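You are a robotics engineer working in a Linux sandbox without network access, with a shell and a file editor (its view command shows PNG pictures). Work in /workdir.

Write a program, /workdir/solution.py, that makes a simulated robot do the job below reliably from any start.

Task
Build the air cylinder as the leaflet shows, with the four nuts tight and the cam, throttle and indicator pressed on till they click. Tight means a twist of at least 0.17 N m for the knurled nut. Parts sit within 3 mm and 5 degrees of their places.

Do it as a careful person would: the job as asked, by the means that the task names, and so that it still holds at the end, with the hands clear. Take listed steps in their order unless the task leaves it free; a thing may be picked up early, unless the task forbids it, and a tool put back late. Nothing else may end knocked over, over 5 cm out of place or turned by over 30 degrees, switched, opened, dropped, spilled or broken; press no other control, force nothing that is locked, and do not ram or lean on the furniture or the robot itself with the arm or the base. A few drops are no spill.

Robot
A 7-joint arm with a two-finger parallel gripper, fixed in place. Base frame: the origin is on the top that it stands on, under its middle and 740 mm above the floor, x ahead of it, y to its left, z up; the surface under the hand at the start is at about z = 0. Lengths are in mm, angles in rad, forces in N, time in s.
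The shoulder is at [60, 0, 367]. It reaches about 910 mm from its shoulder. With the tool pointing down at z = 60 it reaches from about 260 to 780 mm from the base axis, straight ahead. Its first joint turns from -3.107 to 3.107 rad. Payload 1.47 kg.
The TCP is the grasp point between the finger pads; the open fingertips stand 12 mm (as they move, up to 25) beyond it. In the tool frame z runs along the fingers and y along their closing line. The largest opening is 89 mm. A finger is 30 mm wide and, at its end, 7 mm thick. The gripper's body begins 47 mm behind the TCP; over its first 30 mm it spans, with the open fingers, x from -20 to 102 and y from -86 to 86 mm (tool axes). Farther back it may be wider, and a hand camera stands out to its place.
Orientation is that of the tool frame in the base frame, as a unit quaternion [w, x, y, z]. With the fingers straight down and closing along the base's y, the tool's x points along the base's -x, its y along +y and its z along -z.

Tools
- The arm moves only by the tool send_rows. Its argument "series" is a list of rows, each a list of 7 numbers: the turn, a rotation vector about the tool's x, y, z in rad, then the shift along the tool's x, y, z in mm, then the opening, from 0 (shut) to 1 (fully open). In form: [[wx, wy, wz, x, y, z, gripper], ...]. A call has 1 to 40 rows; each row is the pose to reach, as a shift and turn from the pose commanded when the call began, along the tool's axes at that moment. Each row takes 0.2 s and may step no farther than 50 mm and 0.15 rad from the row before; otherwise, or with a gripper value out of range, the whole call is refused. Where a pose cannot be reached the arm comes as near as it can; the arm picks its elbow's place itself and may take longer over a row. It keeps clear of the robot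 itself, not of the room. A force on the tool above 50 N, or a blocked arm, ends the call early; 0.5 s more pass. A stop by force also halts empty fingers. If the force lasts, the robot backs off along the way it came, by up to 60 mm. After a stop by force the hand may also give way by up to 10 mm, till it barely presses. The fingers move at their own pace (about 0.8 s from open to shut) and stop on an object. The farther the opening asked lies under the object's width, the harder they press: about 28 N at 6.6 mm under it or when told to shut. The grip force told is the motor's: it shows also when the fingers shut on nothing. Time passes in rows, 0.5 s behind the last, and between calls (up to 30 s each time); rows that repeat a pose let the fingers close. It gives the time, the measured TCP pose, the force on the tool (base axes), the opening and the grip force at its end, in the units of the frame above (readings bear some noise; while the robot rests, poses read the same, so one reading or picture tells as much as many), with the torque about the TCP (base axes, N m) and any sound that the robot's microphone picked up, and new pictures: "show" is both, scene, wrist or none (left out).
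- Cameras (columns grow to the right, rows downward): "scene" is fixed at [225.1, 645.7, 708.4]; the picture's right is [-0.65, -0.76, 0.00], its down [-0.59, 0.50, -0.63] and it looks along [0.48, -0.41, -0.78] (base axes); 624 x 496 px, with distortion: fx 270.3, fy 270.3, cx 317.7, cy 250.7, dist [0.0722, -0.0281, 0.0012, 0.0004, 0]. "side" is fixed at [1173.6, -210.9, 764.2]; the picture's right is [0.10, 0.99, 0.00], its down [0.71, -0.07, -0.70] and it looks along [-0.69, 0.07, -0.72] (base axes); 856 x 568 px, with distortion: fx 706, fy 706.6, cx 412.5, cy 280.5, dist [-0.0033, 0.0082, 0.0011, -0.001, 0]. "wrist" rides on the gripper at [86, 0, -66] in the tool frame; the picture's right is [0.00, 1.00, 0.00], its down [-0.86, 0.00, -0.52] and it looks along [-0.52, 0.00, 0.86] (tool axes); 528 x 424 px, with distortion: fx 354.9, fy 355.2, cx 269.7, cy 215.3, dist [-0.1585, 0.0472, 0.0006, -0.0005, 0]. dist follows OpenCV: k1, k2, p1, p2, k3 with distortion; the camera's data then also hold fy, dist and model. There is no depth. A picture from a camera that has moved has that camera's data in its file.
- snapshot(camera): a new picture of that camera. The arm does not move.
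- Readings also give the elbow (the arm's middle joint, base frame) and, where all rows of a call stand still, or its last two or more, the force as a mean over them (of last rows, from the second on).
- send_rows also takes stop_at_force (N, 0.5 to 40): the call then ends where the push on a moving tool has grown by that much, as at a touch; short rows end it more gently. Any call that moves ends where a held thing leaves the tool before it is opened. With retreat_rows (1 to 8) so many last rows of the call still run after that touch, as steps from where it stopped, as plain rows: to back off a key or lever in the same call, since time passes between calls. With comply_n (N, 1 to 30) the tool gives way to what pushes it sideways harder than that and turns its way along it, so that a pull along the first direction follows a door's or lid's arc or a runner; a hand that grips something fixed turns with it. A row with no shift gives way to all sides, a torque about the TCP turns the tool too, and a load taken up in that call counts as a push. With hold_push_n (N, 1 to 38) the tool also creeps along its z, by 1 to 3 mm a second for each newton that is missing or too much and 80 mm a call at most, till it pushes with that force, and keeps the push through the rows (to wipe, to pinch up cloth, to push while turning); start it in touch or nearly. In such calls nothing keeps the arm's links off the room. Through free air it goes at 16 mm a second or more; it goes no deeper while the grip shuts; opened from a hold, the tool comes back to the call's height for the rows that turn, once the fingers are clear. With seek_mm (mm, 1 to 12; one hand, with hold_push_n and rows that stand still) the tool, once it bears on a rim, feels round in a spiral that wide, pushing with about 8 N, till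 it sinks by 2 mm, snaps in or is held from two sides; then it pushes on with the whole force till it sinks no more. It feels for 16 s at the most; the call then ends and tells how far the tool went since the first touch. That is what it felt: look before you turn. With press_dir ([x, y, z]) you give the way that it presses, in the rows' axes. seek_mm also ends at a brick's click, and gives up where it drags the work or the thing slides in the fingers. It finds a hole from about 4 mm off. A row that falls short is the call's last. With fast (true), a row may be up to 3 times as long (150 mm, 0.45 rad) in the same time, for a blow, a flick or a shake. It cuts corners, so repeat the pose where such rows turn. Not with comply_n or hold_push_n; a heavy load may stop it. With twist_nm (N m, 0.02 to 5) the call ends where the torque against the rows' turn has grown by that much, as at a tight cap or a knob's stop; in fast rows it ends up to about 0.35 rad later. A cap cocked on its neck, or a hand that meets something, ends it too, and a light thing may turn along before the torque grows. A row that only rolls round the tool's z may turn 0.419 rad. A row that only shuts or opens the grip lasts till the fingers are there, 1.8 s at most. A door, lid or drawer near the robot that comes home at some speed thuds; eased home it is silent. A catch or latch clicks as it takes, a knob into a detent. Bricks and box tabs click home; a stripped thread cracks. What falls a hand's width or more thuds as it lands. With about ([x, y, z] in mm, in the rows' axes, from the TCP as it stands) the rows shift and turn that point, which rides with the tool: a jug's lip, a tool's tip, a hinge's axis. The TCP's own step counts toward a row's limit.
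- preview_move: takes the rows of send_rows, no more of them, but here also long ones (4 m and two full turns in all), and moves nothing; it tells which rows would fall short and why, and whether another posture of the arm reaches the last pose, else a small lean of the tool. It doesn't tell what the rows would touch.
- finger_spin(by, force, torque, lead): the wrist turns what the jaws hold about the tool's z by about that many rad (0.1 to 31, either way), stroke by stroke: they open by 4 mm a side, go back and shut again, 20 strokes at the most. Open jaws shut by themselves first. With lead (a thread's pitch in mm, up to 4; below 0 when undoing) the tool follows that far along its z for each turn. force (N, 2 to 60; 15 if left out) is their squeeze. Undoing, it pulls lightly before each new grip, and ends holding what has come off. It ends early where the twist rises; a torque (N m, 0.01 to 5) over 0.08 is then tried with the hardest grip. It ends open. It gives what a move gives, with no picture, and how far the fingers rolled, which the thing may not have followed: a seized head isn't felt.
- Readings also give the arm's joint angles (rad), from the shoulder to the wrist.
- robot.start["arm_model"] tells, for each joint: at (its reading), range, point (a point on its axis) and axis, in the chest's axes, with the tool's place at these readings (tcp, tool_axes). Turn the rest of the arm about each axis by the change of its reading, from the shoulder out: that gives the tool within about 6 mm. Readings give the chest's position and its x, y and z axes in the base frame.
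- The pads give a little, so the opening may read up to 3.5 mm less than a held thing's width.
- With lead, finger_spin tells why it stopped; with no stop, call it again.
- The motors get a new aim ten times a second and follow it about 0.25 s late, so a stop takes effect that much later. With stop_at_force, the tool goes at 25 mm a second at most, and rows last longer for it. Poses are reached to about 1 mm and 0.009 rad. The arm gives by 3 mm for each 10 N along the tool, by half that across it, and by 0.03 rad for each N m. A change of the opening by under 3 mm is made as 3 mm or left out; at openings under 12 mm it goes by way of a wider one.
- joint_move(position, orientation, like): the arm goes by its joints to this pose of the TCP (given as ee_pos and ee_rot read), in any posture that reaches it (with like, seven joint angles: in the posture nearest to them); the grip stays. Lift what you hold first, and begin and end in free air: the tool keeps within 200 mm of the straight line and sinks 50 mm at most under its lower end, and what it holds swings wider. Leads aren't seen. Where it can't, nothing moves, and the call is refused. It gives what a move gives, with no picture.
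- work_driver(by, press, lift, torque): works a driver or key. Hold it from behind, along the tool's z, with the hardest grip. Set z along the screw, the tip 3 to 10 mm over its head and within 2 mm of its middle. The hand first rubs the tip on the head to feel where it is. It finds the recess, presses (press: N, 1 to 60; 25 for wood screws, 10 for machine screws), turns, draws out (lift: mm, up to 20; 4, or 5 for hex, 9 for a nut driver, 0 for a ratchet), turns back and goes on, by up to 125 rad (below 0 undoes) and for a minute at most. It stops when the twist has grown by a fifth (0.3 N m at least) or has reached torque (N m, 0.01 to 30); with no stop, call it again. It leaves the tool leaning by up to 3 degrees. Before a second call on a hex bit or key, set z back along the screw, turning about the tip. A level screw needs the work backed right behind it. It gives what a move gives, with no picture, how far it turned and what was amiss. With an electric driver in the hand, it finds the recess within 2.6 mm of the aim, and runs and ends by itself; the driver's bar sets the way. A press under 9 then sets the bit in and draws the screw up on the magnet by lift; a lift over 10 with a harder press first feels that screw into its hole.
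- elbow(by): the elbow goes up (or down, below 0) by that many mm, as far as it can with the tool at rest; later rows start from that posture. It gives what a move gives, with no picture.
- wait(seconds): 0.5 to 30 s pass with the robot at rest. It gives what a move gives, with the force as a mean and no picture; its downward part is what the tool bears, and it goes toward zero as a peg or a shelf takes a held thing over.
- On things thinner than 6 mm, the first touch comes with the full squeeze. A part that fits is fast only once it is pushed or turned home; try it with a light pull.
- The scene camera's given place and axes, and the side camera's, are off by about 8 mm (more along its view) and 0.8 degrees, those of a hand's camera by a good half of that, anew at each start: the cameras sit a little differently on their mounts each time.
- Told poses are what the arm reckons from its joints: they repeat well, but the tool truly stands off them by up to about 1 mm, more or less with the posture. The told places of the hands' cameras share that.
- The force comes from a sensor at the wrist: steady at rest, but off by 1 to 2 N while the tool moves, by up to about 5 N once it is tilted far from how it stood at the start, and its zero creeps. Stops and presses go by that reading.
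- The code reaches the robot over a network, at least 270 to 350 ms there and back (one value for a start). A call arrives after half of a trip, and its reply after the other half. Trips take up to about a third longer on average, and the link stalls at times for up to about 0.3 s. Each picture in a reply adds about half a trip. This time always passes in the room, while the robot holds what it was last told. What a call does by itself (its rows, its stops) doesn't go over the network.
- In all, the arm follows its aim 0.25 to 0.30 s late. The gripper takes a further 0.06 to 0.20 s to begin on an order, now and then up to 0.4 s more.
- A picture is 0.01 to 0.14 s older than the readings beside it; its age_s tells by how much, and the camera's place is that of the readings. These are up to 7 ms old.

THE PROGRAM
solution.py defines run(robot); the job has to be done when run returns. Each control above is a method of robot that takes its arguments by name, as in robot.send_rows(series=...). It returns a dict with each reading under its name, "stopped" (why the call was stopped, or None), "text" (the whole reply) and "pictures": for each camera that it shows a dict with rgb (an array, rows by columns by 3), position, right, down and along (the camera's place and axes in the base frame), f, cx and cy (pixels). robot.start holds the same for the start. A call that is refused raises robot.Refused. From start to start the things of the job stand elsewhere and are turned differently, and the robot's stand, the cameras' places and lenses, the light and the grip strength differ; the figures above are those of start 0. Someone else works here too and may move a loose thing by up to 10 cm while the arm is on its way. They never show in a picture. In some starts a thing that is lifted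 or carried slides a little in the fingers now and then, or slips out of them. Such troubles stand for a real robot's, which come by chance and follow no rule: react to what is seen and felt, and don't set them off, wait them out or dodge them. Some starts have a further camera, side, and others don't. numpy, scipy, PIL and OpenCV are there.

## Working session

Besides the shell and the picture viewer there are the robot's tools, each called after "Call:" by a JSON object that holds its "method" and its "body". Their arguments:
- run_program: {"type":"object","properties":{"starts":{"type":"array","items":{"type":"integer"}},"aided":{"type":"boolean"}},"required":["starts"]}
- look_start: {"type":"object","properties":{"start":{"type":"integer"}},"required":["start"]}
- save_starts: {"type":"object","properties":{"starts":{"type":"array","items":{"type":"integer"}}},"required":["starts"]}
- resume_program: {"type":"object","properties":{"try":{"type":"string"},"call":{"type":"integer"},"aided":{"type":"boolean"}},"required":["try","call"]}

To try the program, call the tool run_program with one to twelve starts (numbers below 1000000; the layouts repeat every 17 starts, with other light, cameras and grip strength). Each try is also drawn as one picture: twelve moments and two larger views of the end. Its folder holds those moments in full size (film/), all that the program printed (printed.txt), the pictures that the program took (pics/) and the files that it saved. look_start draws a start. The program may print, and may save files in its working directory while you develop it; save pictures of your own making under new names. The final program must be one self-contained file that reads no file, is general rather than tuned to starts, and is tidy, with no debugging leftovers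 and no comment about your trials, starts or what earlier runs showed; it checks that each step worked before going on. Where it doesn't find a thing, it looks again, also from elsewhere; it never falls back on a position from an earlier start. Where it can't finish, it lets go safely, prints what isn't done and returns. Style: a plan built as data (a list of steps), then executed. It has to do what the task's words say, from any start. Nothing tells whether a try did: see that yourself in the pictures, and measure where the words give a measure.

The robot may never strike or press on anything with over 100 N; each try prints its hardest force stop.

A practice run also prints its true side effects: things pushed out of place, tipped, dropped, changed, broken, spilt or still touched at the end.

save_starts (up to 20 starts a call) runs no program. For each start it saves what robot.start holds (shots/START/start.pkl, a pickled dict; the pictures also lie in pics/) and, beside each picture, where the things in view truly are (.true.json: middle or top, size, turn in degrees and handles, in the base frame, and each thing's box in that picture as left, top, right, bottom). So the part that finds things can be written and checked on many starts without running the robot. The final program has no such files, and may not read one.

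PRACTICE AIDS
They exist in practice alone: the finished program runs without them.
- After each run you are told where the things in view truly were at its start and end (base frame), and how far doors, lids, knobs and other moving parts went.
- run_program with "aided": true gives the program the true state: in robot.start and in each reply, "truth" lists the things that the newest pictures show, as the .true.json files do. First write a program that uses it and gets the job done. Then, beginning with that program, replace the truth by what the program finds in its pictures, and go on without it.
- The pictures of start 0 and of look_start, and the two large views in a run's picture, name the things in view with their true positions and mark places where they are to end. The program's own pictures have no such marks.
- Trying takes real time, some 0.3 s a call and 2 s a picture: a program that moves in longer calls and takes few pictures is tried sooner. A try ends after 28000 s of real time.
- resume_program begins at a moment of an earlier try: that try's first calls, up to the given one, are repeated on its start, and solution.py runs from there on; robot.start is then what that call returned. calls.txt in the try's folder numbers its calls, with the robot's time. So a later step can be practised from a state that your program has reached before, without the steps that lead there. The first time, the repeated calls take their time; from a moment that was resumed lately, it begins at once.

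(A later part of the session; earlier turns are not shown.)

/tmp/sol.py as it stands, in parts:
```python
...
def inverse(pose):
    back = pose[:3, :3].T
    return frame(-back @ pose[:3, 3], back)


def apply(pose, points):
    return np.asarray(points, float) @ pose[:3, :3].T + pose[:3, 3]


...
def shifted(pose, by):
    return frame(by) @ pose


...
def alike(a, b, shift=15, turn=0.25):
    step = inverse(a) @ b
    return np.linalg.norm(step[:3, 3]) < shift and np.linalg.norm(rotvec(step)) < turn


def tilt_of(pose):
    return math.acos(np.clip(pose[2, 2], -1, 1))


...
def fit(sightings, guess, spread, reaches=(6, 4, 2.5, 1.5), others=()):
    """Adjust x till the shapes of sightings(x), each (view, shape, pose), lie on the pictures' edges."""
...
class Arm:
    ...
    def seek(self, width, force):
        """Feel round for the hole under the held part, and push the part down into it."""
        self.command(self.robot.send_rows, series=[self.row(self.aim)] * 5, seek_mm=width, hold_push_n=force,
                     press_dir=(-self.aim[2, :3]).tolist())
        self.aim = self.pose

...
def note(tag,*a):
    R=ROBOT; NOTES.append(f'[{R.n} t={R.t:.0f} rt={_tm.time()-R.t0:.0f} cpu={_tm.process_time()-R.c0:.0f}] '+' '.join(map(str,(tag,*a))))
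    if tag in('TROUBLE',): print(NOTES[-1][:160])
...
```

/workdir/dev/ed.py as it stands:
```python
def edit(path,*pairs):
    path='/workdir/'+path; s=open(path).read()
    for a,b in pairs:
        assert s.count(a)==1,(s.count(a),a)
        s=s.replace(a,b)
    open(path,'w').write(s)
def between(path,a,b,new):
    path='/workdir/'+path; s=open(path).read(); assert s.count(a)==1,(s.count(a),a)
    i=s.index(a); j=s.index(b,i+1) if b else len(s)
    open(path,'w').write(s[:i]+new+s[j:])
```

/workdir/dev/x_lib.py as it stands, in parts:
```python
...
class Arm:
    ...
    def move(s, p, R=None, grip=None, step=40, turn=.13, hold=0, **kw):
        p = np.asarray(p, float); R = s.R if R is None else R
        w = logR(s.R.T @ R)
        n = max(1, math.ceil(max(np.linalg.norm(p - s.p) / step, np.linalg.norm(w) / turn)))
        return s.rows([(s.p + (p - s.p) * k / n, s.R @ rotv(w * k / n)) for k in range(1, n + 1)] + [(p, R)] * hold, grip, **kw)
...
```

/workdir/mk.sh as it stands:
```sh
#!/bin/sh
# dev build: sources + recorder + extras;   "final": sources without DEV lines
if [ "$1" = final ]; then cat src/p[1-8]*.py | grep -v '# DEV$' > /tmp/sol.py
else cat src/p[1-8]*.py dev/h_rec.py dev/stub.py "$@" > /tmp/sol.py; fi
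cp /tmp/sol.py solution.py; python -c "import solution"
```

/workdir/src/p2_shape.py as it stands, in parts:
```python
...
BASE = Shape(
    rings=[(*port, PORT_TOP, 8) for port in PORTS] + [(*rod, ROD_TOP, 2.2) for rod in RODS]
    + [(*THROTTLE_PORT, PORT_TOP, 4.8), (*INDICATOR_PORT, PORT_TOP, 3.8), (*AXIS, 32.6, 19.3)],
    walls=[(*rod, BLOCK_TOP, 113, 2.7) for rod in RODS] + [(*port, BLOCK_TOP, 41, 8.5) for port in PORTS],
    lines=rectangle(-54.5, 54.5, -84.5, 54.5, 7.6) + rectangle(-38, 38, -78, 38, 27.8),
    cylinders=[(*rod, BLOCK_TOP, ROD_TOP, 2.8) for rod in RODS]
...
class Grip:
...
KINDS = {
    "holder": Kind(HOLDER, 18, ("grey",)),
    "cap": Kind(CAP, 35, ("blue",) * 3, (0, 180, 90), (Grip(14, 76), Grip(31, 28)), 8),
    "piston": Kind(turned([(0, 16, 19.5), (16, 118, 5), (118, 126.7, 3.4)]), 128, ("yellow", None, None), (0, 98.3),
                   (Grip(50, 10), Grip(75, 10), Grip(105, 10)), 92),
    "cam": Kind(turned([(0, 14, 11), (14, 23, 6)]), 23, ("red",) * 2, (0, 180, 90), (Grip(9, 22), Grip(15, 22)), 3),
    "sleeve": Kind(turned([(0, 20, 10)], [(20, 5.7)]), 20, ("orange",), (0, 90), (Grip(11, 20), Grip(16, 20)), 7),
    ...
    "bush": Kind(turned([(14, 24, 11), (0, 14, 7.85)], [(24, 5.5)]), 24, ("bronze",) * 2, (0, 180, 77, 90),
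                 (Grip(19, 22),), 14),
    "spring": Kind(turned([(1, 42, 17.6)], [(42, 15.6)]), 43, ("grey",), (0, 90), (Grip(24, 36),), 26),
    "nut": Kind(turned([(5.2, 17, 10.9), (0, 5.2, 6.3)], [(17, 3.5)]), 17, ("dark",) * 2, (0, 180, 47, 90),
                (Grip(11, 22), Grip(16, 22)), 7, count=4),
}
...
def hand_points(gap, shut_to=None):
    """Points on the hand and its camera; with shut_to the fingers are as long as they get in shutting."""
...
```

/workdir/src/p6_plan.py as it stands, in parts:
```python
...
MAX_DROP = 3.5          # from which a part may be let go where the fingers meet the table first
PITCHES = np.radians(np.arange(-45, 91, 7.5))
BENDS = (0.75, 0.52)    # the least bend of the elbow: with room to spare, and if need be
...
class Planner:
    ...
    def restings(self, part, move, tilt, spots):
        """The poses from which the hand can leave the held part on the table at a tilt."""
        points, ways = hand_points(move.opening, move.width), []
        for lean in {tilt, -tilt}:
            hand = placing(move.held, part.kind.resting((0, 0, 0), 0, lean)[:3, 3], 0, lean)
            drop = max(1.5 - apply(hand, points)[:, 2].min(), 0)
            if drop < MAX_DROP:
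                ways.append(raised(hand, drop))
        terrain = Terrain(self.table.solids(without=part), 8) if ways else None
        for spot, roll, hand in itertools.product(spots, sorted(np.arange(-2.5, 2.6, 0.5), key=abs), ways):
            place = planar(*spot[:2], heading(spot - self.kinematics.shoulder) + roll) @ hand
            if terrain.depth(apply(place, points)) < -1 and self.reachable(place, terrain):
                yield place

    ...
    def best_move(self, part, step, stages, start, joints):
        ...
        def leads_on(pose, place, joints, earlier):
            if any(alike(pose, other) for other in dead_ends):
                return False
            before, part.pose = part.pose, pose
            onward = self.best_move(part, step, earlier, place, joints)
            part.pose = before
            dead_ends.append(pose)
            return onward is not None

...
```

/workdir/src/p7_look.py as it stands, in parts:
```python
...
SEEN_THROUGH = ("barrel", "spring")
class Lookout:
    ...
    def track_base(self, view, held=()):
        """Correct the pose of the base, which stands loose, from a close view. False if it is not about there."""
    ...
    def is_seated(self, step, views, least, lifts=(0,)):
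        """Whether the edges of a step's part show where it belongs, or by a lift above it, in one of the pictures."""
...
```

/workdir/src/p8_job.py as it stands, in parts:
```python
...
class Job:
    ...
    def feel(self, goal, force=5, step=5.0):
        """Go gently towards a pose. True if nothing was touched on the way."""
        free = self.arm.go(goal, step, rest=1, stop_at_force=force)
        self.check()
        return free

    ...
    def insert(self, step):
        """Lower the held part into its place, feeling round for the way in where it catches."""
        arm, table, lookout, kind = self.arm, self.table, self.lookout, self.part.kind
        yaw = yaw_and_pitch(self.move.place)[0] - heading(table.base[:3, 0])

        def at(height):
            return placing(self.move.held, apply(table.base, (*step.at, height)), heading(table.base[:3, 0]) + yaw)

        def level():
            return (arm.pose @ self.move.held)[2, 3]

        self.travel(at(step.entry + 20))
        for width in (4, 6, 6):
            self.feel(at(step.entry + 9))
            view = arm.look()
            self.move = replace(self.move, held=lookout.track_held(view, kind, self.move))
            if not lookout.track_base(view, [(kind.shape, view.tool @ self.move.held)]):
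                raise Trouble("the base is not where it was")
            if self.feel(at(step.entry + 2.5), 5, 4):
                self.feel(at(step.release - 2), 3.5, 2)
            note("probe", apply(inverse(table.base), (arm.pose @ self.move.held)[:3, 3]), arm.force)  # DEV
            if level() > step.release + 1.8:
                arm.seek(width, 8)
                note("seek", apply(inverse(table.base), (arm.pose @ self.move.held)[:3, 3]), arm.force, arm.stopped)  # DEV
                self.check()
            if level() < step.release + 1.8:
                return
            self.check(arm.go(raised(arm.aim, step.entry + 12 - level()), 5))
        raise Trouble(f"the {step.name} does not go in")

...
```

```bash
cd /workdir; cat src/p3_view.py src/p4_find.py
```

```text
# ---------------------------------------------------------------- pictures

TOLD_MOUNT = frame((86, 0, -66), squared_up([(0, 1, 0), (-0.8557, 0, -0.5175), (-0.5175, 0, 0.8557)]))
TABLE_GREEN = np.array([105, 128, 107], np.float32)

# A colour is a range of warmth, of greenness and of lightness, as logarithms of ratios to the table's colour.
COLOURS = {
    "table": ((-0.05, 0.05), (-0.045, 0.06), (-1.2, 0.7)),
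    "glass": ((-0.3, -0.055), (-0.1, 0.08), (-0.9, 0.15)),
    "blue": ((-9, -0.45), (-0.5, 0.07), (-1.6, 1)),
    "teal": ((-9, -0.35), (0.1, 9), (-1.3, 1)),
    "red": ((0.4, 9), (-9, -0.45), (-9, 1)),
    "yellow": ((0.45, 9), (0.1, 9), (-9, 1)),
    "brass": ((0.3, 9), (-0.08, 9), (-1.5, 1)),
    "orange": ((0.75, 9), (-0.42, 0.13), (-9, 1)),
    "bronze": ((0.22, 0.9), (-0.35, 0.14), (-1.6, 1)),
    "grey": ((-0.15, 0.25), (-0.3, -0.045), (-9, 1.3)),
    "dark": ((-0.08, 0.25), (-0.3, -0.04), (-9, -0.3)),
    "white": ((-0.15, 0.25), (-0.3, -0.08), (0.05, 1.3)),
}


class Camera:
    """What is learnt of the wrist camera: how it sits on the hand, and how it renders the table's green."""

    def __init__(self):
        self.mount = TOLD_MOUNT
        self.offsets, self.greens = [], []

    def view(self, picture, tcp, gap):
        axes = squared_up([picture["right"], picture["down"], picture["along"]])
        tool = frame(picture["position"], axes) @ inverse(TOLD_MOUNT)
        self.offsets.append(tcp - tool[:3, 3])
        samples = picture["rgb"][::4, ::4].reshape(-1, 3).astype(np.float32)
        red, green, blue = samples.T
        samples = samples[(green > 1.1 * red) & (green > 1.05 * blue) & (green > 50)]
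        if len(samples) > 400 or not self.greens:
            self.greens.append(np.median(samples, axis=0) if len(samples) else TABLE_GREEN)
        cast = np.median([seen / seen[1] for seen in self.greens[:12]], axis=0)
        return View(self, picture, shifted(tool, np.median(self.offsets, axis=0)), gap, cast * self.greens[-1][1])


class View:
    """A picture of the wrist camera, with the pose of the tool that it was taken from."""

    def __init__(self, camera, picture, tool, gap, green):
        self.camera, self.tool, self.green = camera, tool, green
        self.lens = np.array([[picture["f"], 0, picture["cx"]], [0, picture["fy"], picture["cy"]], [0, 0, 1]])
        self.dist = np.array(picture["dist"], float)
        self.image = cv2.GaussianBlur(picture["rgb"].astype(np.float32), (0, 0), 0.6)
        self.size = self.image.shape[1::-1]
        self.fingers = Shape(boxes=finger_boxes(gap, fingertips(gap)))
        self.masks = {}

    @property
    def pose(self):
        return self.tool @ self.camera.mount

    def tones(self):
        balanced = cv2.GaussianBlur(self.image, (0, 0), 0.8) * (TABLE_GREEN / self.green)
        red, green, blue = np.log((balanced + 6) / (TABLE_GREEN + 6)).transpose(2, 0, 1)
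        return np.dstack([red - blue, green - (red + blue) / 2, green])

    def shows(self, colour):
        """Which pixels have a colour."""
        if colour not in self.masks:
            self.masks[colour] = cv2.inRange(self.tones, *np.array(COLOURS[colour], float).T) > 0
        return self.masks[colour]

    def clear_of(self, solids, level=0):
        """Which pixels show a level past the fingers and these solids."""
        grid = np.dstack(np.meshgrid(*(np.arange(1.5, count, 4) for count in self.size)))
        eye, points = self.pose[:3, 3], self.onto(grid, level + 4)
        hidden = np.zeros(len(points), bool)
        for shape, pose in [(self.fingers, self.tool), *solids]:
            key = shape, pose.tobytes(), eye.tobytes(), level
            if key not in self.masks:
                self.masks[key] = shape.hides(apply(inverse(pose), eye), apply(inverse(pose), points), 2.5)
            hidden |= self.masks[key]
        return cv2.resize(hidden.reshape(grid.shape[:2]).view(np.uint8), self.size, interpolation=cv2.INTER_NEAREST) == 0

    def pixels(self, points):
        """Where points in the camera's frame show."""
        x, y = (points[:, :2] / np.maximum(points[:, 2:], 1)).T
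        k1, k2, p1, p2, k3 = self.dist
        r = np.minimum(x * x + y * y, 2)
        gain = 1 + r * (k1 + r * (k2 + r * k3))
        return np.c_[x * gain + 2 * p1 * x * y + p2 * (r + 2 * x * x),
                     y * gain + 2 * p2 * x * y + p1 * (r + 2 * y * y)] @ self.lens[:2, :2] + self.lens[:2, 2]

    def project(self, points):
        return self.pixels(apply(inverse(self.pose), points))

    def scale(self, point):
        """Pixels to the millimetre at a point."""
        return self.lens[0, 0] / np.linalg.norm(point - self.pose[:3, 3])

    def sees(self, points):
        """Which points are in the picture and not behind a finger."""
        local = apply(inverse(self.pose), points)
        u, v = self.pixels(local).T
        columns, rows = self.size
        return ((local[:, 2] > 20) & (u > 3) & (u < columns - 4) & (v > 3) & (v < rows - 4)
                & ~self.fingers.hides(self.camera.mount[:3, 3], apply(self.camera.mount, local), 0.7))

    def onto(self, pixels, z):
        """Where the rays through these pixels meet the level z."""
        flat = cv2.undistortPoints(np.reshape(pixels, (-1, 1, 2)).astype(float), self.lens, self.dist)[:, 0]
        rays, eye = np.c_[flat, np.ones(len(flat))] @ self.pose[:3, :3].T, self.pose[:3, 3]
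        return eye + rays * ((z - eye[2]) / np.minimum(rays[:, 2], -0.05))[:, None]

    def outline(self, shape, pose):
        """The pixels of a shape's edge points."""
        local = inverse(self.pose) @ pose
        return self.pixels(apply(local, shape.edges(inverse(local)[:3, 3])))

    def find_edges(self, shape, pose, reach, others=()):
        """Look across each edge of a shape for the nearest strong change of colour."""
        eye = self.pose[:3, 3]
        own_eye = apply(inverse(pose), eye)
        own = shape.edges(own_eye)
        points = apply(pose, own)
        seen = self.sees(points) & ~shape.hides(own_eye, own, -0.3)
        for other, place in others:
            seen &= ~other.hides(apply(inverse(place), eye), apply(inverse(place), points), 0.3)
        at = self.project(points)
        along = self.project(apply(pose, own + 0.1 * shape.tangents)) - at
        along /= np.linalg.norm(along, axis=1, keepdims=True) + 1e-9
        across = along[:, ::-1] * (1, -1)
        steps = np.arange(-reach - 1, reach + 1.01, 0.25)
        grid = at[:, None] + across[:, None] * steps[:, None]
        profile = np.mean([cv2.remap(self.image, (grid + k * along[:, None]).astype(np.float32), None,
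                                     cv2.INTER_CUBIC, borderMode=cv2.BORDER_REPLICATE) for k in (-1, 0, 1)], 0)
        slope = np.linalg.norm(profile[:, 4:] - profile[:, :-4], axis=2)
        before, here, after, steps = slope[:, :-2], slope[:, 1:-1], slope[:, 2:], steps[3:-3]
        merit = here * ((here >= before) & (here > after)) * np.exp(-(steps / reach) ** 2)
        best = np.arange(len(at)), merit.argmax(1)
        bend = np.minimum(before[best] - 2 * here[best] + after[best], -1e-6)
        offset = steps[best[1]] + np.clip(0.125 * (before[best] - after[best]) / bend, -0.25, 0.25)
        weight = seen * (merit[best] > 0) * np.clip((here[best] - 2.5) / 8, 0, 1)
        return at + across * offset[:, None], across, weight, seen


@dataclass
class Fit:
    x: np.ndarray
    match: float            # share of the visible edge points that lie on an edge of the picture
    count: int              # visible edge points


def fit(sightings, guess, spread, reaches=(6, 4, 2.5, 1.5), others=()):
    """Adjust x till the shapes of sightings(x), each (view, shape, pose), lie on the pictures' edges."""
    x = guess = np.array(guess, float)
    stiffness = np.diag(0.25 / np.square(spread))
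    nudges = np.diag(np.minimum(spread, 1) * 1e-3)
    for reach in reaches:
        found = [view.find_edges(shape, pose, reach, others) for view, shape, pose in sightings(x)]
        target, across, weight, seen = (np.concatenate(column) for column in zip(*found))

        def misses(at):
            drawn = np.vstack([view.outline(shape, pose) for view, shape, pose in sightings(at)])
            return ((drawn - target) * across).sum(1)

        miss = misses(x)
        slopes = np.column_stack([(misses(x + nudge) - miss) / nudge.sum() for nudge in nudges])
        step = np.zeros(len(x))
        for scale in np.maximum(0.6 * reach * 0.8 ** np.arange(10), 0.4):
            trust = weight / (1 + ((miss + slopes @ step) / scale) ** 2) ** 2
            step = -np.linalg.solve(slopes.T @ (slopes * trust[:, None]) + stiffness,
                                    slopes.T @ (trust * miss) + stiffness @ (x - guess))
        x = x + step
    close = np.abs(miss + slopes @ step) < 0.7
    return Fit(x, float((weight * close).sum() / max(seen.sum(), 1)), int(seen.sum()))


# ---------------------------------------------------------------- the table

class Terrain:
    """The height of what stands at each place of the table, all things widened by a margin."""

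    CORNER, SIZE = np.array([-300, -1100]), (2200, 1500)

    def __init__(self, solids, margin):
        self.heights = np.zeros(self.SIZE, np.int16)
        hulls = [apply(pose, hull) for shape, pose in solids for hull in shape.hulls]
        for hull in sorted(hulls, key=lambda points: points[:, 2].max()):
            outline = cv2.convexHull(np.rint(hull[:, :2] - self.CORNER).astype(np.int32))
            top = round(hull[:, 2].max())
            cv2.fillConvexPoly(self.heights, outline, top)
            cv2.polylines(self.heights, [outline], True, top, 2 * margin)

    def height(self, points):
        x, y = np.clip(np.rint(points[:, :2] - self.CORNER).astype(int), 0, np.array(self.SIZE[::-1]) - 1).T
        return self.heights[y, x]

    def depth(self, points):
        """How far the points would have to rise to be clear of everything."""
        return float((self.height(points) - points[:, 2]).max())


@dataclass(eq=False)
class Thing:
    name: str
    pose: np.ndarray
    lost: bool = False      # then the pose tells where to begin looking
    failed: list = field(default_factory=list)  # poses of the hand that did not get hold of it

    @property
    def kind(self):
        return KINDS[self.name]

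    @property
    def middle(self):
        return apply(self.pose, UP * self.kind.height / 2)

    @property
    def lying(self):
        return math.sin(tilt_of(self.pose)) > 0.2


class Table:
    """What is known of the things on the table."""

    def __init__(self):
        self.fixtures = [(PEDESTAL, np.eye(4))]
        self.base = None
        self.built = []     # the steps whose parts are in their places
        self.loose = []
        self.outline = None

    def build(self, part, step):
        self.loose.remove(part)
        self.built.append(step)

    def unbuild(self, step):
        self.built.remove(step)
        self.loose.append(Thing(step.name, self.base @ step.seat, lost=True))

    def assembly(self, base):
        return [(BASE, base)] + [(KINDS[step.name].shape, base @ step.seat) for step in self.built]

    def solids(self, without=None, assembly=True, plate=True):
        solids = self.fixtures + [(thing.kind.shape, thing.pose) for thing in self.loose
                                  if thing is not without and not thing.lost]
        if assembly and self.base is not None:
            solids += self.assembly(self.base)
        return solids + [(PLATE, np.eye(4))] * plate

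    def inside(self, point):
        """How far a point is from the table's edge."""
        return cv2.pointPolygonTest(self.outline, (float(point[0]), float(point[1])), True)


# ---------------------------------------------------------------- finding things

MIN_OVERLAP, MIN_MATCH = 0.42, 0.33     # of its colours and of its edges, for a thing to count as seen


def nudged(kind, pose, x):
    """A pose shifted along the table and turned about the thing's middle."""
    middle = frame(apply(pose, UP * kind.height / 2))
    return middle @ planar(*x) @ inverse(middle) @ pose


def rested(kind, pose):
    """The nearest pose in which a part rests on the table."""
    tilt = math.radians(min(kind.tilts, key=lambda degrees: abs(math.radians(degrees) - tilt_of(pose))))
    yaw = heading(pose[:3, 2] if math.sin(tilt) > 0.2 else pose[:3, 0] * math.cos(tilt))
    return kind.resting(apply(pose, UP * kind.height / 2) * (1, 1, 0), yaw, tilt)


def refine(kind, pose, views, spread, lift=0.001):
    """Fit a resting part's place and turn to pictures; gives the pose and how well the edges match."""
    turns = kind.shape.boxes.size or math.sin(tilt_of(pose)) > 0.2
    found = fit(lambda x: [(view, kind.shape, nudged(kind, pose, x)) for view in views], np.zeros(4),
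                (spread, spread, spread / 20 if turns else 1e-4, lift), (2.5 * spread, 1.5 * spread, 2, 1.5))
    return nudged(kind, pose, found.x), found.match


def closed(mask, radius):
    size = 2 * math.ceil(radius) + 1
    return cv2.morphologyEx(mask.view(np.uint8), cv2.MORPH_CLOSE, cv2.getStructuringElement(cv2.MORPH_ELLIPSE, (size, size)))


def patches(view, mask, z, least, most):
    """The middles, in pixels, of a mask's patches that measure from least to most across at the level z."""
    joined = closed(mask, min(2 * view.scale(view.onto(view.lens[:2, 2], z)[0]), 6))
    for outline in cv2.findContours(joined, cv2.RETR_LIST, cv2.CHAIN_APPROX_SIMPLE)[0]:
        sums = cv2.moments(cv2.convexHull(outline))
        if sums["m00"] > 12 and cv2.contourArea(outline, True) < 0:
            middle = np.array([sums["m10"], sums["m01"]]) / sums["m00"]
            if least < 2 * cv2.minEnclosingCircle(outline)[1] / view.scale(view.onto(middle, z)[0]) < most:
                yield middle


def overlap(view, clear, kind, pose):
    """How well a thing at a pose covers the patch of its colours, from 0 to 1; None if it is mostly hidden."""
    local = inverse(view.pose) @ pose
    hulls = [apply(local, hull) for hull in kind.shape.hulls]
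    if min(hull[:, 2].min() for hull in hulls) < 25:
        return None
    drawn, scale = [view.pixels(hull) for hull in hulls], view.scale(pose[:3, 3])
    low, high = np.rint(np.vstack(drawn).min(0) - 6 * scale), np.vstack(drawn).max(0) + 6 * scale
    if (high < 0).any() or (low > view.size).any():
        return None
    solids = np.full((high - low).astype(int)[::-1], -1, np.int16)
    for k in np.argsort([-np.linalg.norm(hull.mean(0)) for hull in hulls]):
        cv2.fillConvexPoly(solids, cv2.convexHull(np.rint(8 * (drawn[k] - low)).astype(np.int32)), int(k), shift=3)

    def window(mask):
        return cv2.warpAffine(mask.view(np.uint8), np.c_[np.eye(2), -low], solids.shape[::-1], flags=cv2.INTER_NEAREST) > 0

    counted, painted = window(clear), np.array([*kind.colours, ""], str)[solids]
    if counted[painted == kind.colours[0]].mean() < 0.55:
        return None
    shares = []
    for colour in dict.fromkeys(filter(None, kind.colours)):
        own, shown = painted == colour, closed(window(view.shows(colour)), min(2 * scale, 6)) > 0
        judged = counted & (own | (solids < 0))
        if (own & counted).sum() > 5:
            shares.append((own & shown & judged).sum() / ((own | shown) & judged).sum())
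    return float(np.average(shares, weights=(2, 1)[:len(shares)])) if shares else None


def guesses(view, clear, name, tilts, level, fits):
    """For each patch of a kind's colour, the resting poses that cover it best."""
    kind = KINDS[name]
    coloured = np.vstack([hull for hull, colour in zip(kind.shape.hulls, kind.colours) if colour == kind.colours[0]])
    centre = (coloured.min(0) + coloured.max(0)) / 2
    across = 2 * np.linalg.norm(coloured - centre, axis=1).max()
    for pixel in patches(view, view.shows(kind.colours[0]) & clear, level + 10, 0.45 * across, 1.4 * across + 12):
        for tilt in np.radians(tilts):
            lying, rated = math.sin(tilt) > 0.2, []
            for yaw in np.arange(24) * math.tau / 24 if lying or kind.shape.boxes.size else [0.0]:
                pose = kind.resting(UP * level, yaw, tilt)
                middle = apply(pose, centre)
                pose = shifted(pose, view.onto(pixel, middle[2])[0] - middle)
                if fits(Thing(name, pose)):
                    rated.append((overlap(view, clear, kind, pose) or 0, yaw, pose))
            rated.sort(key=lambda one: -one[0])
            reverse = [one for one in rated if lying and abs(wrap(one[1] - rated[0][1])) > 2.6]
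            yield from (pose for share, _, pose in rated[:1] + reverse[:1] if share > 0.35)


def find(name, views, solids, fits, tilts, levels=(0,)):
    """The things of a kind that show past these solids, the surest first; fits tells where one can be."""
    kind, found = KINDS[name], []
    for level in levels:
        clears = {view: view.clear_of(solids, level) for view in views}
        for view, pose in ((view, pose) for view in views for pose in guesses(view, clears[view], name, tilts, level, fits)):
            pose, _ = refine(kind, pose, [view], 2.0)
            shares = {other: overlap(other, clear, kind, pose) for other, clear in clears.items()}
            shares = {other: share for other, share in shares.items() if share is not None}
            share = np.mean(list(shares.values()) or 0)
            if share > MIN_OVERLAP:
                pose, match = refine(kind, pose, list(shares), 1.5, 3.0 if level else 0.001)
                usual = abs(tilt_of(pose) - math.radians(kind.tilts[0])) < 0.1
                if match > MIN_MATCH:
                    found.append((share + 0.5 * match + 0.05 * usual - 0.1 * bool(level) - 0.15 / len(shares), Thing(name, pose)))
                    found[-1][1].info = (found[-1][0], share, match, len(shares))  # DEV
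    things = []
    for _, thing in sorted(found, key=lambda one: -one[0]):
        if all(apart(thing.middle, other.middle) > 18 for other in things):
            things.append(thing)
    return things


def bases_in(view, near=None, built=()):
    """The poses of the base that go with a pair of blue ports, or lie about near, with their fits; best first."""
    tops = [view.onto(pixel, PORT_TOP)[0] for pixel in patches(view, view.shows("blue"), PORT_TOP, 9, 26)]
    poses = [] if near is None else [near @ planar(x, y) for x in (-5, 0, 5) for y in (-5, 0, 5)]
    for a, b in itertools.permutations(tops, 2):
        if abs(apart(a, b) - 44) < 6:
            poses.append(planar(*a[:2], heading(b - a)) @ planar(*np.negative(THROTTLE_PORT)))
    fits = [fit(lambda x: [(view, BASE, pose @ twist(x))], np.zeros(6), (5, 5, 4, 0.01, 0.01, 0.05), (8, 5, 3, 2),
                [(shape, pose @ seat) for shape, seat in built]) for pose in poses]
    return sorted(((found.match, pose @ twist(found.x)) for found, pose in zip(fits, poses) if found.count > 120),
                  key=lambda one: -one[0])


CELL = 5                # of the plan of the table


def from_above(views, colour):
    """For each cell of the table's plan, the share of the views that show a colour there."""
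    x, y = np.meshgrid(*(np.arange(0, count, CELL) + start for count, start in zip(Terrain.SIZE[::-1], Terrain.CORNER)))
    cells = np.c_[x.ravel(), y.ravel(), np.zeros(x.size)]
    votes, voters = np.zeros((2, *x.shape), np.float32)
    for view in views:
        pixels = view.project(cells).reshape(*x.shape, 2).astype(np.float32)
        clear = view.clear_of([])
        votes += cv2.remap((clear & view.shows(colour)).view(np.uint8), pixels, None, cv2.INTER_NEAREST)
        voters += cv2.remap(clear.view(np.uint8), pixels, None, cv2.INTER_NEAREST)
    return votes / np.maximum(voters, 1)


def find_outline(views):
    """The corners of the green table, or None."""
    green = cv2.morphologyEx((from_above(views, "table") > 0.6).view(np.uint8), cv2.MORPH_OPEN, np.ones((7, 7), np.uint8))
    pieces = cv2.findContours(green, cv2.RETR_EXTERNAL, cv2.CHAIN_APPROX_SIMPLE)[0]
    if not pieces:
        return None
    return (cv2.boxPoints(cv2.minAreaRect(max(pieces, key=cv2.contourArea))) * CELL + Terrain.CORNER).astype(np.float32)


def find_leaflet(views, outline):
    """The leaflet's pose, from its foot: a long white edge within the table, with green before and beside it."""
    within = cv2.fillConvexPoly(np.zeros(np.array(Terrain.SIZE) // CELL, np.uint8),
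                                np.rint((outline - Terrain.CORNER) / CELL).astype(np.int32), 1)
    plan = cv2.erode(within, np.ones((9, 9), np.uint8)) * (from_above(views, "white") - from_above(views, "table"))
    grid = np.dstack([*np.meshgrid(*[np.arange(-260, 261, CELL)] * 2), np.zeros((105, 105))])
    best = []
    for yaw in np.radians(np.arange(0, 360, 4)):
        x, y, _ = (grid @ planar(0, 0, yaw)[:3, :3]).transpose(2, 0, 1)
        sheet = (abs(x) < 210) & (y > 0) & (y < 40)
        around = (abs(x) < 245) & (y > -30) & (y < 20) & ~sheet
        _, merit, _, cell = cv2.minMaxLoc(cv2.filter2D(plan, -1, sheet / sheet.sum() - around / around.sum()))
        best.append((merit, *(np.multiply(cell, CELL) + Terrain.CORNER), yaw))
    merit, *place = max(best)
    rough = planar(*place)
    found = max((fit(lambda x: [(view, SHEET, rough @ planar(*x)) for view in views], (along, 0, 0), (15, 8, 0.04), (10, 6, 3, 2))
                 for along in (-20, 0, 20)), key=lambda one: one.match)
    note("leaflet", merit, found)  # DEV
    return rough @ planar(*found.x) if merit > 0.9 else None


def wall_behind(leaflet, outline):
    """The pose of the wall, which runs along the table's edge behind the leaflet."""
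    middle = outline.mean(0)
    edges = [(a + b) / 2 - middle for a, b in zip(outline, np.roll(outline, 1, axis=0))]
    back = max(edges, key=lambda edge: unit(edge) @ leaflet[:2, 1])
    return planar(*(middle + back), heading(back) - QUARTER)
```

```bash
cd /workdir; cat src/p7_look.py; cat dev/h_rec.py dev/stub.py dev/exp2.py dev/tplan.py dev/ed.py dev/rv.py
```

```text
# ---------------------------------------------------------------- looking

LOOKOUTS = [(420, 0, 480), (560, 0, 450), (340, 0, 560)]    # places of the hand for a look all round
SIDES = [(2.1, 0), (0.6, -0.25), (0, 0.4), (-0.6, -0.25), (-2.1, 0)]    # rolls and pitches for a look from all sides
PERCHES = (7.6, 27.8, 100, 114, 126)    # levels of the assembly on which a fallen part may lie
SEEN_THROUGH = ("barrel", "spring")


class Lookout:
    """Takes the camera to where it has to look, and keeps what is known of the table true to the pictures."""

    def __init__(self, arm, table, planner):
        self.arm, self.table, self.planner = arm, table, planner

    def views_of(self, target, distance, attitudes):
        """Pictures of a point from those of the attitudes (roll, pitch) that the camera can get near to."""
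        for roll, pitch in attitudes:
            route = self.planner.viewpoint(target, distance, roll, pitch)
            if route:
                if not self.arm.follow(route, MAX_GAP):
                    raise Trouble("the camera did not get to its viewpoint")
                yield self.arm.look()

    def survey(self):
        """Look all round, find what stands still, calibrate the camera on the base and take stock of the parts."""
        far = []
        for place in LOOKOUTS:
            self.arm.go(hand_pose(place, 0), 40)
            for yaw in np.linspace(-2.7, 2.7, 7):
                self.arm.go(hand_pose(place, yaw, -0.12), 40)
                far.append(self.arm.look())
            if self.find_fixtures(far):
                break
        else:
            raise Trouble("the base and the leaflet are not to be seen")
        close = list(self.views_of(apply(self.table.base, (0, -15, 65)), 230, SIDES))
        self.calibrate(far, close)
        self.take_stock(far + close)

    def find_fixtures(self, views):
        """Find the table's edges, the leaflet, the wall and the base. True if all of them showed."""
        table, outline = self.table, find_outline(views)
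        leaflet = None if outline is None else find_leaflet(views, outline)
        match, base = max((found for view in views for found in bases_in(view)), key=lambda one: one[0], default=(0, None))
        note("fixtures", match)  # DEV
        if leaflet is None or match < 0.45:
            return False
        table.outline, table.base = outline, flat(base)
        table.fixtures = [(PEDESTAL, np.eye(4)), (LEAFLET, leaflet), (WALL, wall_behind(leaflet, outline))]
        return True

    def calibrate(self, far, close):
        """Fit the camera's mount and the pose of the base to the pictures of the base from all sides."""
        camera, base = self.arm.camera, self.table.base
        sightings = [(view, inverse(view.pose) @ pose) for view in close for match, pose in bases_in(view, base)[:1] if match > 0.45]
        if len(sightings) < 2:
            raise Trouble("the base is not where it seemed to be")
        marks = np.array([(0, 0, 30), (30, 30, 120), (-30, -30, 120), (30, -60, 40), (-50, 50, 0)])
        spread = np.array([5, 5, 8, 0.002, 0.002, 0.002, 20, 20, 0.1])

        def misses(x):
            mount, there = TOLD_MOUNT @ twist(x[:6]), apply(base @ planar(*x[6:]), marks)
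            return np.r_[np.ravel([apply(view.tool @ mount @ seen, marks) - there for view, seen in sightings]), x / spread]

        def adopt(x):
            camera.mount, self.table.base = TOLD_MOUNT @ twist(x[:6]), base @ planar(*x[6:])
            return [(view, BASE, self.table.base) for view in far + close]

        found = fit(adopt, least_squares(misses, np.zeros(9), loss="soft_l1").x, spread, (5, 3, 2, 1.5))
        adopt(found.x)
        note("calib", len(sightings), found)  # DEV
        if found.match < 0.35:
            raise Trouble("the pictures of the base do not agree")

    def take_stock(self, views):
        """Find the loose things, and go looking for those that these pictures do not show."""
        table = self.table
        table.loose = []
        for name, kind in KINDS.items():
            found = find(name, views, table.solids(), self.is_possible, kind.tilts[:1])
            note("stock", name, [(thing.middle.round(), np.round(thing.info, 2)) for thing in found[:kind.count + 1]])  # DEV
            table.loose += (found + [Thing(name, table.base, lost=True) for _ in range(kind.count)])[:kind.count]
        for thing in table.loose:
            if thing.lost:
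                self.search(thing, views)

    def is_possible(self, thing):
        """Whether a thing could rest there: on the table, or on the assembly."""
        if apply(thing.pose, thing.kind.shape.corners)[:, 2].min() < 1:
            return self.table.inside(thing.middle) > 0
        return apart(thing.middle, apply(self.table.base, (0, -15, 0))) < 85

    def candidates(self, part, views, near=None):
        """The things of a part's kind that the pictures show, however they lie."""
        def fits(thing):
            return self.is_possible(thing) and (near is None or np.linalg.norm(thing.middle - near) < 60)

        perches = [level for level in PERCHES if level < part.middle[2] and apart(part.middle, self.table.base[:3, 3]) < 200]
        return find(part.name, views, self.table.solids(), fits, part.kind.tilts, [0, *perches])

    def search(self, part, views=()):
        """Look for a lost part: in the given pictures, about where it last was, then all over the table."""
        last, examined = part.middle * (1, 1, 0), []
        grid = [np.array([x, y, 0]) for x in range(200, 900, 190) for y in range(-800, 900, 190)]
        grid = sorted((spot for spot in grid if self.table.inside(spot) > -30), key=lambda spot: apart(spot, last))
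        tour = itertools.chain(views, self.views_of(last, 380, [(0, 0.4), (1.8, 0.2), (-1.8, 0.2)]),
                               *(self.views_of(spot, 420, [(roll, 0.3)]) for roll in (0, 2.4) for spot in grid))
        for view in tour:
            for guess in self.candidates(part, [view])[:2]:
                if sum(apart(guess.middle, spot) < 25 for spot in examined) < 2:
                    examined.append(guess.middle)
                    roll = 1.2 * (len(examined) % 2) - 0.6
                    close = list(self.views_of(guess.middle, 240, [(roll - 0.9, 0), (roll + 0.9, 0.2)]))
                    found = self.candidates(part, close, guess.middle)
                    note("examined", part.name, guess.middle, guess.info, [(one.middle, tilt_of(one.pose), one.info) for one in found])  # DEV
                    if found:
                        part.pose, part.lost = found[0].pose, False
                        return

    def locate(self, name):
        """The loose part of a kind to be taken next: one that is lost, else the nearest to the base."""
        part = min((thing for thing in self.table.loose if thing.name == name),
                   key=lambda thing: (not thing.lost, apart(thing.middle, self.table.base[:3, 3])))
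        if part.lost:
            self.search(part, [self.arm.look()])
        if part.lost:
            raise Trouble(f"the {name} is nowhere to be seen")
        return part

    def spot(self, part, spread):
        """Correct a part's pose from where the hand is now. False if the picture does not show it about there."""
        view = self.arm.look()
        pose, match = refine(part.kind, part.pose, [view], spread)
        level = round(apply(pose, part.kind.shape.corners)[:, 2].min())
        share = overlap(view, view.clear_of(self.table.solids(without=part), level), part.kind, pose)
        note("spot", part.name, pose[:3, 3] - part.pose[:3, 3], round(match, 2), share)  # DEV
        part.lost = match + (match if share is None else share) < MIN_MATCH + MIN_OVERLAP or match < MIN_MATCH / 2
        if not part.lost:
            part.pose = pose
        return not part.lost

    def track_base(self, view, held=()):
        """Correct the pose of the base, which stands loose, from a close view. False if it is not about there."""
        base, built = self.table.base, self.table.built
        shown = [(BASE, np.eye(4))] + [(CAP, step.seat) for step in built if step.name == "cap"]
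        found = fit(lambda x: [(view, shape, base @ planar(*x) @ pose) for shape, pose in shown],
                    (0, 0, 0), (1, 1, 0.003), (5, 3, 2, 1.5), [*self.table.assembly(base)[1:], *held])
        note("base", found)  # DEV
        if found.count > 60 and found.match > 0.35:
            self.table.base = base @ planar(*found.x)
        return found.count <= 60 or found.match > 0.25

    def refind_base(self):
        """Look at the base from farther off, and follow it to where it stands now."""
        table = self.table
        for view in self.views_of(apply(table.base, (0, -15, 50)), 330, SIDES[1:] + SIDES[:1]):
            sightings = bases_in(view, table.base, table.assembly(np.eye(4))[1:])
            note("refind", [(round(match, 2), (inverse(table.base) @ pose)[:3, 3]) for match, pose in sightings[:2]])  # DEV
            if sightings and sightings[0][0] > 0.45:
                table.base = flat(sightings[0][1])
                self.track_base(view)
                return
        raise Trouble("the base is not to be seen")

    def track_held(self, view, kind, move):
        """The pose of the held part in the tool's frame, for it may have slid in the fingers."""
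        there = view.tool @ move.held
        pivot = hand_pose(apply(view.tool, UP * (fingertips(move.width) - 6)), yaw_and_pitch(view.tool)[0])

        def slid(x):
            return pivot @ frame(x[:3], (0, x[3], 0)) @ inverse(pivot) @ there

        fits = [fit(lambda x: [(view, kind.shape, slid(x))], (0, 0, drop, 0), (0.15, 0.5, 4, 0.05), (5, 3, 2, 1.5))
                for drop in (0, 4, 8)]
        found = max(fits, key=lambda one: one.match - 0.015 * abs(one.x[2]))
        note("held", found, [round(one.match, 2) for one in fits])  # DEV
        if found.match < MIN_MATCH:
            return move.held
        return inverse(view.tool) @ slid(found.x * (0, 1, abs(found.x[2]) > 1.2, abs(found.x[3]) > 0.035))

    def is_seated(self, step, views, least, lifts=(0,)):
        """Whether the edges of a step's part show where it belongs, or by a lift above it, in one of the pictures."""
        shape, base = KINDS[step.name].shape, self.table.base
        hiding = [(BASE, base)] + [(KINDS[other.name].shape, base @ other.seat) for other in self.table.built
                                   if other.name not in SEEN_THROUGH and other is not step]
        for view in views:
            for lift in lifts:
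                found = fit(lambda x: [(view, shape, shifted(base @ step.seat, x))], (0, 0, lift), (0.7, 0.7, 1.5), (3, 2, 1.5), hiding)
                note("seated", step.name, found)  # DEV
                if found.count > 20 and found.match > least:
                    return True
        return False

    def views_of_seat(self, step):
        return self.views_of(apply(self.table.base @ step.seat, UP * KINDS[step.name].height), 220, SIDES[1:4])




# ---- development harness
import pickle as _pk, time as _tm, traceback as _tb
REPLAY = None
LIMIT_S, LIMIT_CALLS = 3000, 1200
class Watchdog(BaseException): pass
class Rec:
    def __init__(s, robot):
        s._r = robot; s.Refused = robot.Refused; s.start = robot.start; s.old = []; s.t0 = _tm.time(); s.n = 0; s.t = 0
        if REPLAY:
            old = _pk.load(open(f'/workdir/runs/{REPLAY[0]}/rec.pkl', 'rb')); k = 0
            for e in old:
                if isinstance(e[2], dict):
                    for p in e[2].get('pictures', {}).values():
                        if 'png' in p: p['rgb'] = cv2.imdecode(np.frombuffer(p['png'], np.uint8), 1)
                s.old.append(e)
                if len(s.old) > 1 and isinstance(e[2], dict): k += 1
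                if k == REPLAY[1]: break
            s.start = s.old.pop(0)[2]
        s.log = [('start', {}, s.start)]
    def __getattr__(s, name):
        def call(**kw):
            if _tm.time() - s.t0 > LIMIT_S or s.n > LIMIT_CALLS: raise Watchdog()
            if s.old:
                was, kw0, o = s.old.pop(0)
                assert was == name, f'replay differs at {s.n + 1}: {was} vs {name}'
                if isinstance(o, str):
                    s.log.append((name, kw0, o)); raise s.Refused(o)
                kw = kw0
            else:
                try: o = getattr(s._r, name)(**kw)
                except s.Refused as e:
                    s.log.append((name, kw, 'REFUSED ' + str(e))); raise
            s.n += 1; s.t = o.get('t', s.t); s.log.append((name, kw, o)); return o
        return call
    def save(s):
        for _, _, o in s.log:
            if isinstance(o, dict):
                for p in o.get('pictures', {}).values():
                    if not isinstance(p['rgb'], bytes): p['png'] = p.get('png') or cv2.imencode('.png', p['rgb'])[1].tobytes(); p['rgb'] = b''
        _pk.dump(s.log, open('rec.pkl', 'wb'))
np.set_printoptions(precision=2, suppress=True, linewidth=200)

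ROBOT=None; NOTES=[]
def note(tag,*a):
    R=ROBOT; NOTES.append(f'[{R.n} t={R.t:.0f} rt={_tm.time()-R.t0:.0f} cpu={_tm.process_time()-R.c0:.0f}] '+' '.join(map(str,(tag,*a))))
    if tag in('TROUBLE',): print(NOTES[-1][:160])
def tname(t): return t['name'].split()[-1]
def lasttruth():
    return next((e[2].get('truth',[]) for e in ROBOT.log[::-1] if isinstance(e[2],dict) and e[0]=='snapshot'),[])
_run=run
def run(robot):
    global ROBOT
    ROBOT=Rec(robot); ROBOT.c0=_tm.process_time()
    try: _run(ROBOT)
    except BaseException: _tb.print_exc(); NOTES.append(_tb.format_exc())
    open('notes.txt','w').write('\n'.join(NOTES)+'\n'); print(f'calls {ROBOT.n} t {ROBOT.t:.0f} rt {_tm.time()-ROBOT.t0:.0f}')
    ROBOT.save()
_rng=np.random.default_rng()
def x_nut(self,step):
    self.bring(step); self.run_down(step.at,3,(NUT_SWING,-NUT_SWING),0.4); self.let_go(5); self.arm.look(); note('truth',[(t['centre'],t['foot_top_z']) for t in lasttruth() if tname(t) in('nut','base')])
_tb0=Lookout.track_base
def x_track(self,view,held=()):
    ok=_tb0(self,view,held)
    if held:
        d=toward(_rng.uniform(0,7))*_rng.uniform(1.5,3); note('OFFSET',d@self.table.base[:3,:3]); self.table.base=shifted(self.table.base,d); self.undo=-d
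    return ok
Lookout.track_base=x_track
_ins=Job.insert
def x_insert(self,step):
    try: _ins(self,step)
    finally: self.table.base=shifted(self.table.base,getattr(self.lookout,'undo',np.zeros(3))); self.lookout.undo=np.zeros(3)
Job.insert=x_insert
PLAN[:]=PLAN[:3]+[replace(PLAN[6],action=x_nut)]+PLAN[-4:-1]
exec(open('/workdir/dev/cases.py').read())
sys.path.insert(0,'/workdir')
from tab import truth
LEAF={8:(419,-250,180),12:(223,-363,135),13:(207,-513,138),16:(200,-480,135)}
OUTL={}
for run in RUNS: OUTL[int(run.split('start')[1])%17]=run
def setup17(s):
    r=R_(); r.start=pickle.load(open(f'/workdir/shots/{s}/start.pkl','rb')); arm=Arm(r); tb=Table()
    arm.aim=hand_pose((420,0,400),0); arm.joints=arm.kinematics.solve(arm.aim)
    T=truth(s); lf=LEAF.get(s)
    for t in T:
        n=t['name'].split()[-1]; x,y,_=t['centre']; yaw=math.radians(t['yaw'])
        if n=='base': tb.base=planar(x,y,yaw)@planar(0,15)
        elif n=='leaflet': lf=(x,y,t['yaw'])
        else: tb.loose.append(Thing(n,KINDS[n].resting((x,y,0),yaw,math.radians(t['tilt']))))
    L=planar(lf[0],lf[1],math.radians(lf[2]))@planar(0,-96); tb.fixtures.append((LEAFLET,L))
    if s in OUTL: tb.outline=outline_of(OUTL[s]); tb.fixtures.append((WALL,wall_behind(L,tb.outline)))
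    else:
        pts=np.array([t.middle[:2] for t in tb.loose]); pts=np.vstack([pts+100*toward(a)[:2] for a in np.arange(8)*math.pi/4])
        tb.outline=cv2.convexHull(pts.astype(np.float32))
    return arm,tb,Planner(arm,tb)
def do(arm,tb,pl,part,st):
    out=[]
    for k in range(5):
        t0=time.time()
        try: m=pl.next_move(part,st)
        except Trouble: out.append(f'FAIL at {part.middle.round()} r{arm.kinematics.polar(part.pose)[0]:.0f} tilt {tilt_of(part.pose):.2f} ({time.time()-t0:.1f}s)'); break
        a,b=arm.kinematics.polar(m.pick),arm.kinematics.polar(m.place)
        out.append(f'[r{a[0]:.0f} psi{a[3]:.1f} p{math.degrees(a[4]):.0f} w{m.width} e{np.linalg.norm(m.entry-m.pick):.0f} -> r{b[0]:.0f} psi{b[3]:.1f} p{math.degrees(b[4]):.0f}{" B" if pl.bend<.7 else ""} {time.time()-t0:.1f}s]')
        arm.aim=raised(m.place,50); arm.joints=arm.kinematics.solve(arm.aim,arm.kinematics.solve(m.place)); part.pose=m.place@m.held
        if m.final: break
        part.pose=rested(part.kind,part.pose)
    return out
STEPS=[s for s in PLAN if s.name in KINDS]
if __name__=='__main__':
  mode=sys.argv[1]
  for s in map(int,sys.argv[2:]):
    arm,tb,pl=setup17(s); print('---',s,flush=True); rng=np.random.default_rng(s)
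    for st in STEPS:
        part=min((t for t in tb.loose if t.name==st.name),key=lambda t:apart(t.middle,tb.base[:3,3])); tag=''
        if mode!='plain':
            while True:
                at=part.middle*(1,1,0)+toward(rng.uniform(0,7))*rng.uniform(50,100)
                if Terrain(tb.solids(without=part),int(part.kind.height/2+25)).height(at[None])[0]==0 and tb.inside(at)>30 and np.linalg.norm(at)<850: break
            tilt=rng.choice(part.kind.tilts) if mode=='fall' else part.kind.tilts[0]; tag=f'({tilt})'
            part.pose=part.kind.resting(at,rng.uniform(0,7),math.radians(tilt))
        out=do(arm,tb,pl,part,st)
        if len(out)>1 or ' p0 ' not in out[0]: print('  ',st.name,tag,*out,flush=True)
        tb.build(part,st)
def edit(path,*pairs):
    path='/workdir/'+path; s=open(path).read()
    for a,b in pairs:
        assert s.count(a)==1,(s.count(a),a)
        s=s.replace(a,b)
    open(path,'w').write(s)
def between(path,a,b,new):
    path='/workdir/'+path; s=open(path).read(); assert s.count(a)==1,(s.count(a),a)
    i=s.index(a); j=s.index(b,i+1) if b else len(s)
    open(path,'w').write(s[:i]+new+s[j:])
import sys,pickle,cv2,numpy as np
sys.path.insert(0,'/workdir/dev')
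from mont import mont
def load(run): return pickle.load(open(f'/workdir/runs/{run}/rec.pkl','rb'))
def pic(o,cam='wrist'):
    p=dict(o['pictures'][cam])
    if 'png' in p: p['rgb']=cv2.imdecode(np.frombuffer(p['png'],np.uint8),1)
    return p
if __name__=='__main__':
    import glob
    run=glob.glob(f'/workdir/runs/{sys.argv[1]}*')[0].split('/')[-1]
    L=load(run); ks=[int(k) for k in sys.argv[2].split(',')]
    cols=int(sys.argv[3]) if len(sys.argv)>3 else 3
    sc=float(sys.argv[4]) if len(sys.argv)>4 else 1
    mont([pic(L[k][2])['rgb'] for k in ks],'/workdir/v/m.png',cols,sc,ks)
```

```bash
cd /workdir; cat > /tmp/e1.py <<'EOF'
from ed import *
edit('src/p8_job.py',
("""        for width in (4, 6, 6):""","""        for width in (3, 5, 6):"""),
("""                self.feel(at(step.release - 2), 3.5, 2)
            note("probe", apply(inverse(table.base), (arm.pose @ self.move.held)[:3, 3]), arm.force)  # DEV
            if level() > step.release + 1.8:
                arm.seek(width, 8)
""","""                self.feel(at(step.release - 2), 3.5, 2)
            note("probe", apply(inverse(table.base), (arm.pose @ self.move.held)[:3, 3]), arm.force)  # DEV
            if level() > step.release + 1.8:
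                self.feel(at(step.release - 2), 7, 1.2)
                note("push", apply(inverse(table.base), (arm.pose @ self.move.held)[:3, 3]), arm.force)  # DEV
            if level() > step.release + 1.8:
                arm.seek(width, 8)
"""))
between('src/p7_look.py',"    def is_seated(","    def views_of_seat",'''    def is_seated(self, step, views, least, lifts=(0,)):
        """Whether the edges of a step's part show where it belongs, or by a lift above it, in one of the pictures."""
        shape = KINDS[step.name].shape
        others = [other for other in self.table.built if other.name not in SEEN_THROUGH and other is not step]
        for view in views:
            self.track_base(view)
            base = self.table.base
            hiding = [(BASE, base)] + [(KINDS[other.name].shape, base @ other.seat) for other in others]
            for lift in lifts:
                found = fit(lambda x: [(view, shape, shifted(base @ step.seat, x))], (0, 0, lift), (0.7, 0.7, 1.5), (3, 2, 1.5), hiding)
                note("seated", step.name, found)  # DEV
                if found.count > 20 and found.match > least:
                    return True
        return False

''')
edit('src/p2_shape.py',
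("(Grip(9, 22), Grip(15, 22)), 3)","(Grip(9, 22), Grip(15, 22), Grip(3, 22)), 3)"),
("(Grip(19, 22),), 14)","(Grip(19, 22), Grip(23, 22), Grip(15, 22)), 14)"),
("(Grip(11, 22), Grip(16, 22)), 7, count=4)","(Grip(11, 22), Grip(16, 22), Grip(6.5, 22)), 7, count=4)"))
edit('src/p6_plan.py',
("""        points, ways = hand_points(move.opening, move.width), []
        for lean in {tilt, -tilt}:
""","""        points, ways = hand_points(move.opening, move.width), []
        toppling = [tilt + TOPPLE] if tilt and tilt_of(part.pose) > 3 else []
        for lean in {side * angle for angle in [tilt, *toppling] for side in (1, -1)}:
"""),
("PITCHES =","TOPPLE = 0.3            # how far a part that stood on its head may be left to tip onto its side\nPITCHES ="),
("""            if any(alike(pose, other) for other in dead_ends):""","""            if len(dead_ends) > 8 or any(alike(pose, other) for other in dead_ends):"""))
EOF
PYTHONPATH=dev python /tmp/e1.py; ./mk.sh; cat dev/cases.py | head -40; timeout 500 python dev/tplan.py fall 0 1 2
```

```text
exec(open('/workdir/dev/data.py').read())
def outline_of(run):
    f=f'/workdir/cache/{run}_outline.pkl'
    if not os.path.exists(f): pickle.dump(find_outline(list(views(run,7))),open(f,'wb'))
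    return pickle.load(open(f,'rb'))
def setup(run,c):
    r=R_(); r.start=shots(run)[1]; arm=Arm(r); tb=Table(); arm.aim,arm.joints=c['aim'],c['joints']; tb.base=c['base']; tb.outline=outline_of(run)
    tb.fixtures+=[(LEAFLET,c['leaf']),(WALL,wall_behind(c['leaf'],tb.outline))]
    tb.loose=[Thing(*x) for x in c['loose']]; tb.built=[Thing(*x) for x in c['built']]
    return arm,tb,Planner(arm,tb)
def allcases(kind):
    for f in sorted(glob.glob('/workdir/cache/*_cases.pkl')):
        run=os.path.basename(f)[:-10]
        for c in pickle.load(open(f,'rb')):
            if c['kind'] in kind: yield run,c
--- 0
   barrel (0) [r788 psi0.0 p23 w47 e0 -> r436 psi-0.5 p22 0.6s] [r440 psi0.0 p0 w47 e0 -> r558 psi-0.1 p0 0.0s]
   piston (98.3) [r414 psi-2.0 p-15 w10 e0 -> r417 psi-2.0 p83 0.2s] [r410 psi0.0 p0 w10 e0 -> r558 psi-0.1 p0 0.1s]
   sleeve (90) [r545 psi0.5 p0 w20 e0 -> r531 psi0.5 p0 3.4s] [r541 psi-2.1 p60 w20 e0 -> r549 psi0.0 p-30 0.9s] [r530 psi0.0 p0 w20 e0 -> r558 psi-0.1 p0 0.1s]
   spring (90) [r539 psi-0.4 p52 w36 e0 -> r566 psi1.0 p-38 0.3s] [r560 psi0.0 p0 w36 e0 -> r558 psi-0.1 p0 0.1s]
   cap (90) [r761 psi0.6 p15 w76 e0 -> r682 psi2.0 p15 B 15.5s] [r679 psi-1.1 p75 w76 e0 -> r680 psi-1.5 p-15 0.3s] [r680 psi0.1 p0 w76 e0 -> r558 psi-0.1 p0 0.1s]
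   nut (180) [r385 psi0.0 p53 w22 e0 -> r425 psi0.5 p-20 7.2s] [r408 psi0.5 p0 w22 e0 -> r409 psi-1.0 p0 7.1s] [r403 psi-1.3 p60 w22 e0 -> r428 psi0.0 p-30 1.2s] [r410 psi-0.0 p0 w22 e0 -> r584 psi-0.0 p0 0.1s]
   nut (90) [r346 psi-1.7 p60 w22 e0 -> r428 psi0.0 p-30 0.6s] [r410 psi0.0 p0 w22 e0 -> r534 psi-0.2 p0 0.0s]
   nut (90) [r368 psi-2.0 p60 w22 e0 -> r428 psi0.0 p-30 0.6s] [r410 psi0.0 p0 w22 e0 -> r528 psi-0.0 p0 0.1s]
   nut (90) [r258 psi1.1 p0 w22 e0 -> r409 psi-1.0 p0 5.8s] [r403 psi-1.3 p60 w22 e0 -> r428 psi0.0 p-30 0.8s] [r410 psi-0.0 p0 w22 e0 -> r589 psi-0.1 p0 0.0s]
   bush (180) FAIL at [ 539. -571.   12.] r745 tilt 3.14 (2.9s)
   cam (180) [r232 psi-2.2 p75 w22 e0 -> r373 psi-2.0 p2 7.6s] [r387 psi-2.0 p60 w22 e0 -> r390 psi1.0 p-30 0.4s] [r380 psi0.0 p0 w22 e0 -> r558 psi-0.1 p0 0.1s]
   indicator (90) [r406 psi-1.9 p60 w16 e0 -> r551 psi1.3 p-30 0.1s]
--- 1
   barrel (90) [r622 psi0.4 p45 w47 e0 -> r621 psi-1.5 p-45 0.4s] [r620 psi0.0 p0 w47 e0 -> r530 psi-0.5 p0 0.1s]
```

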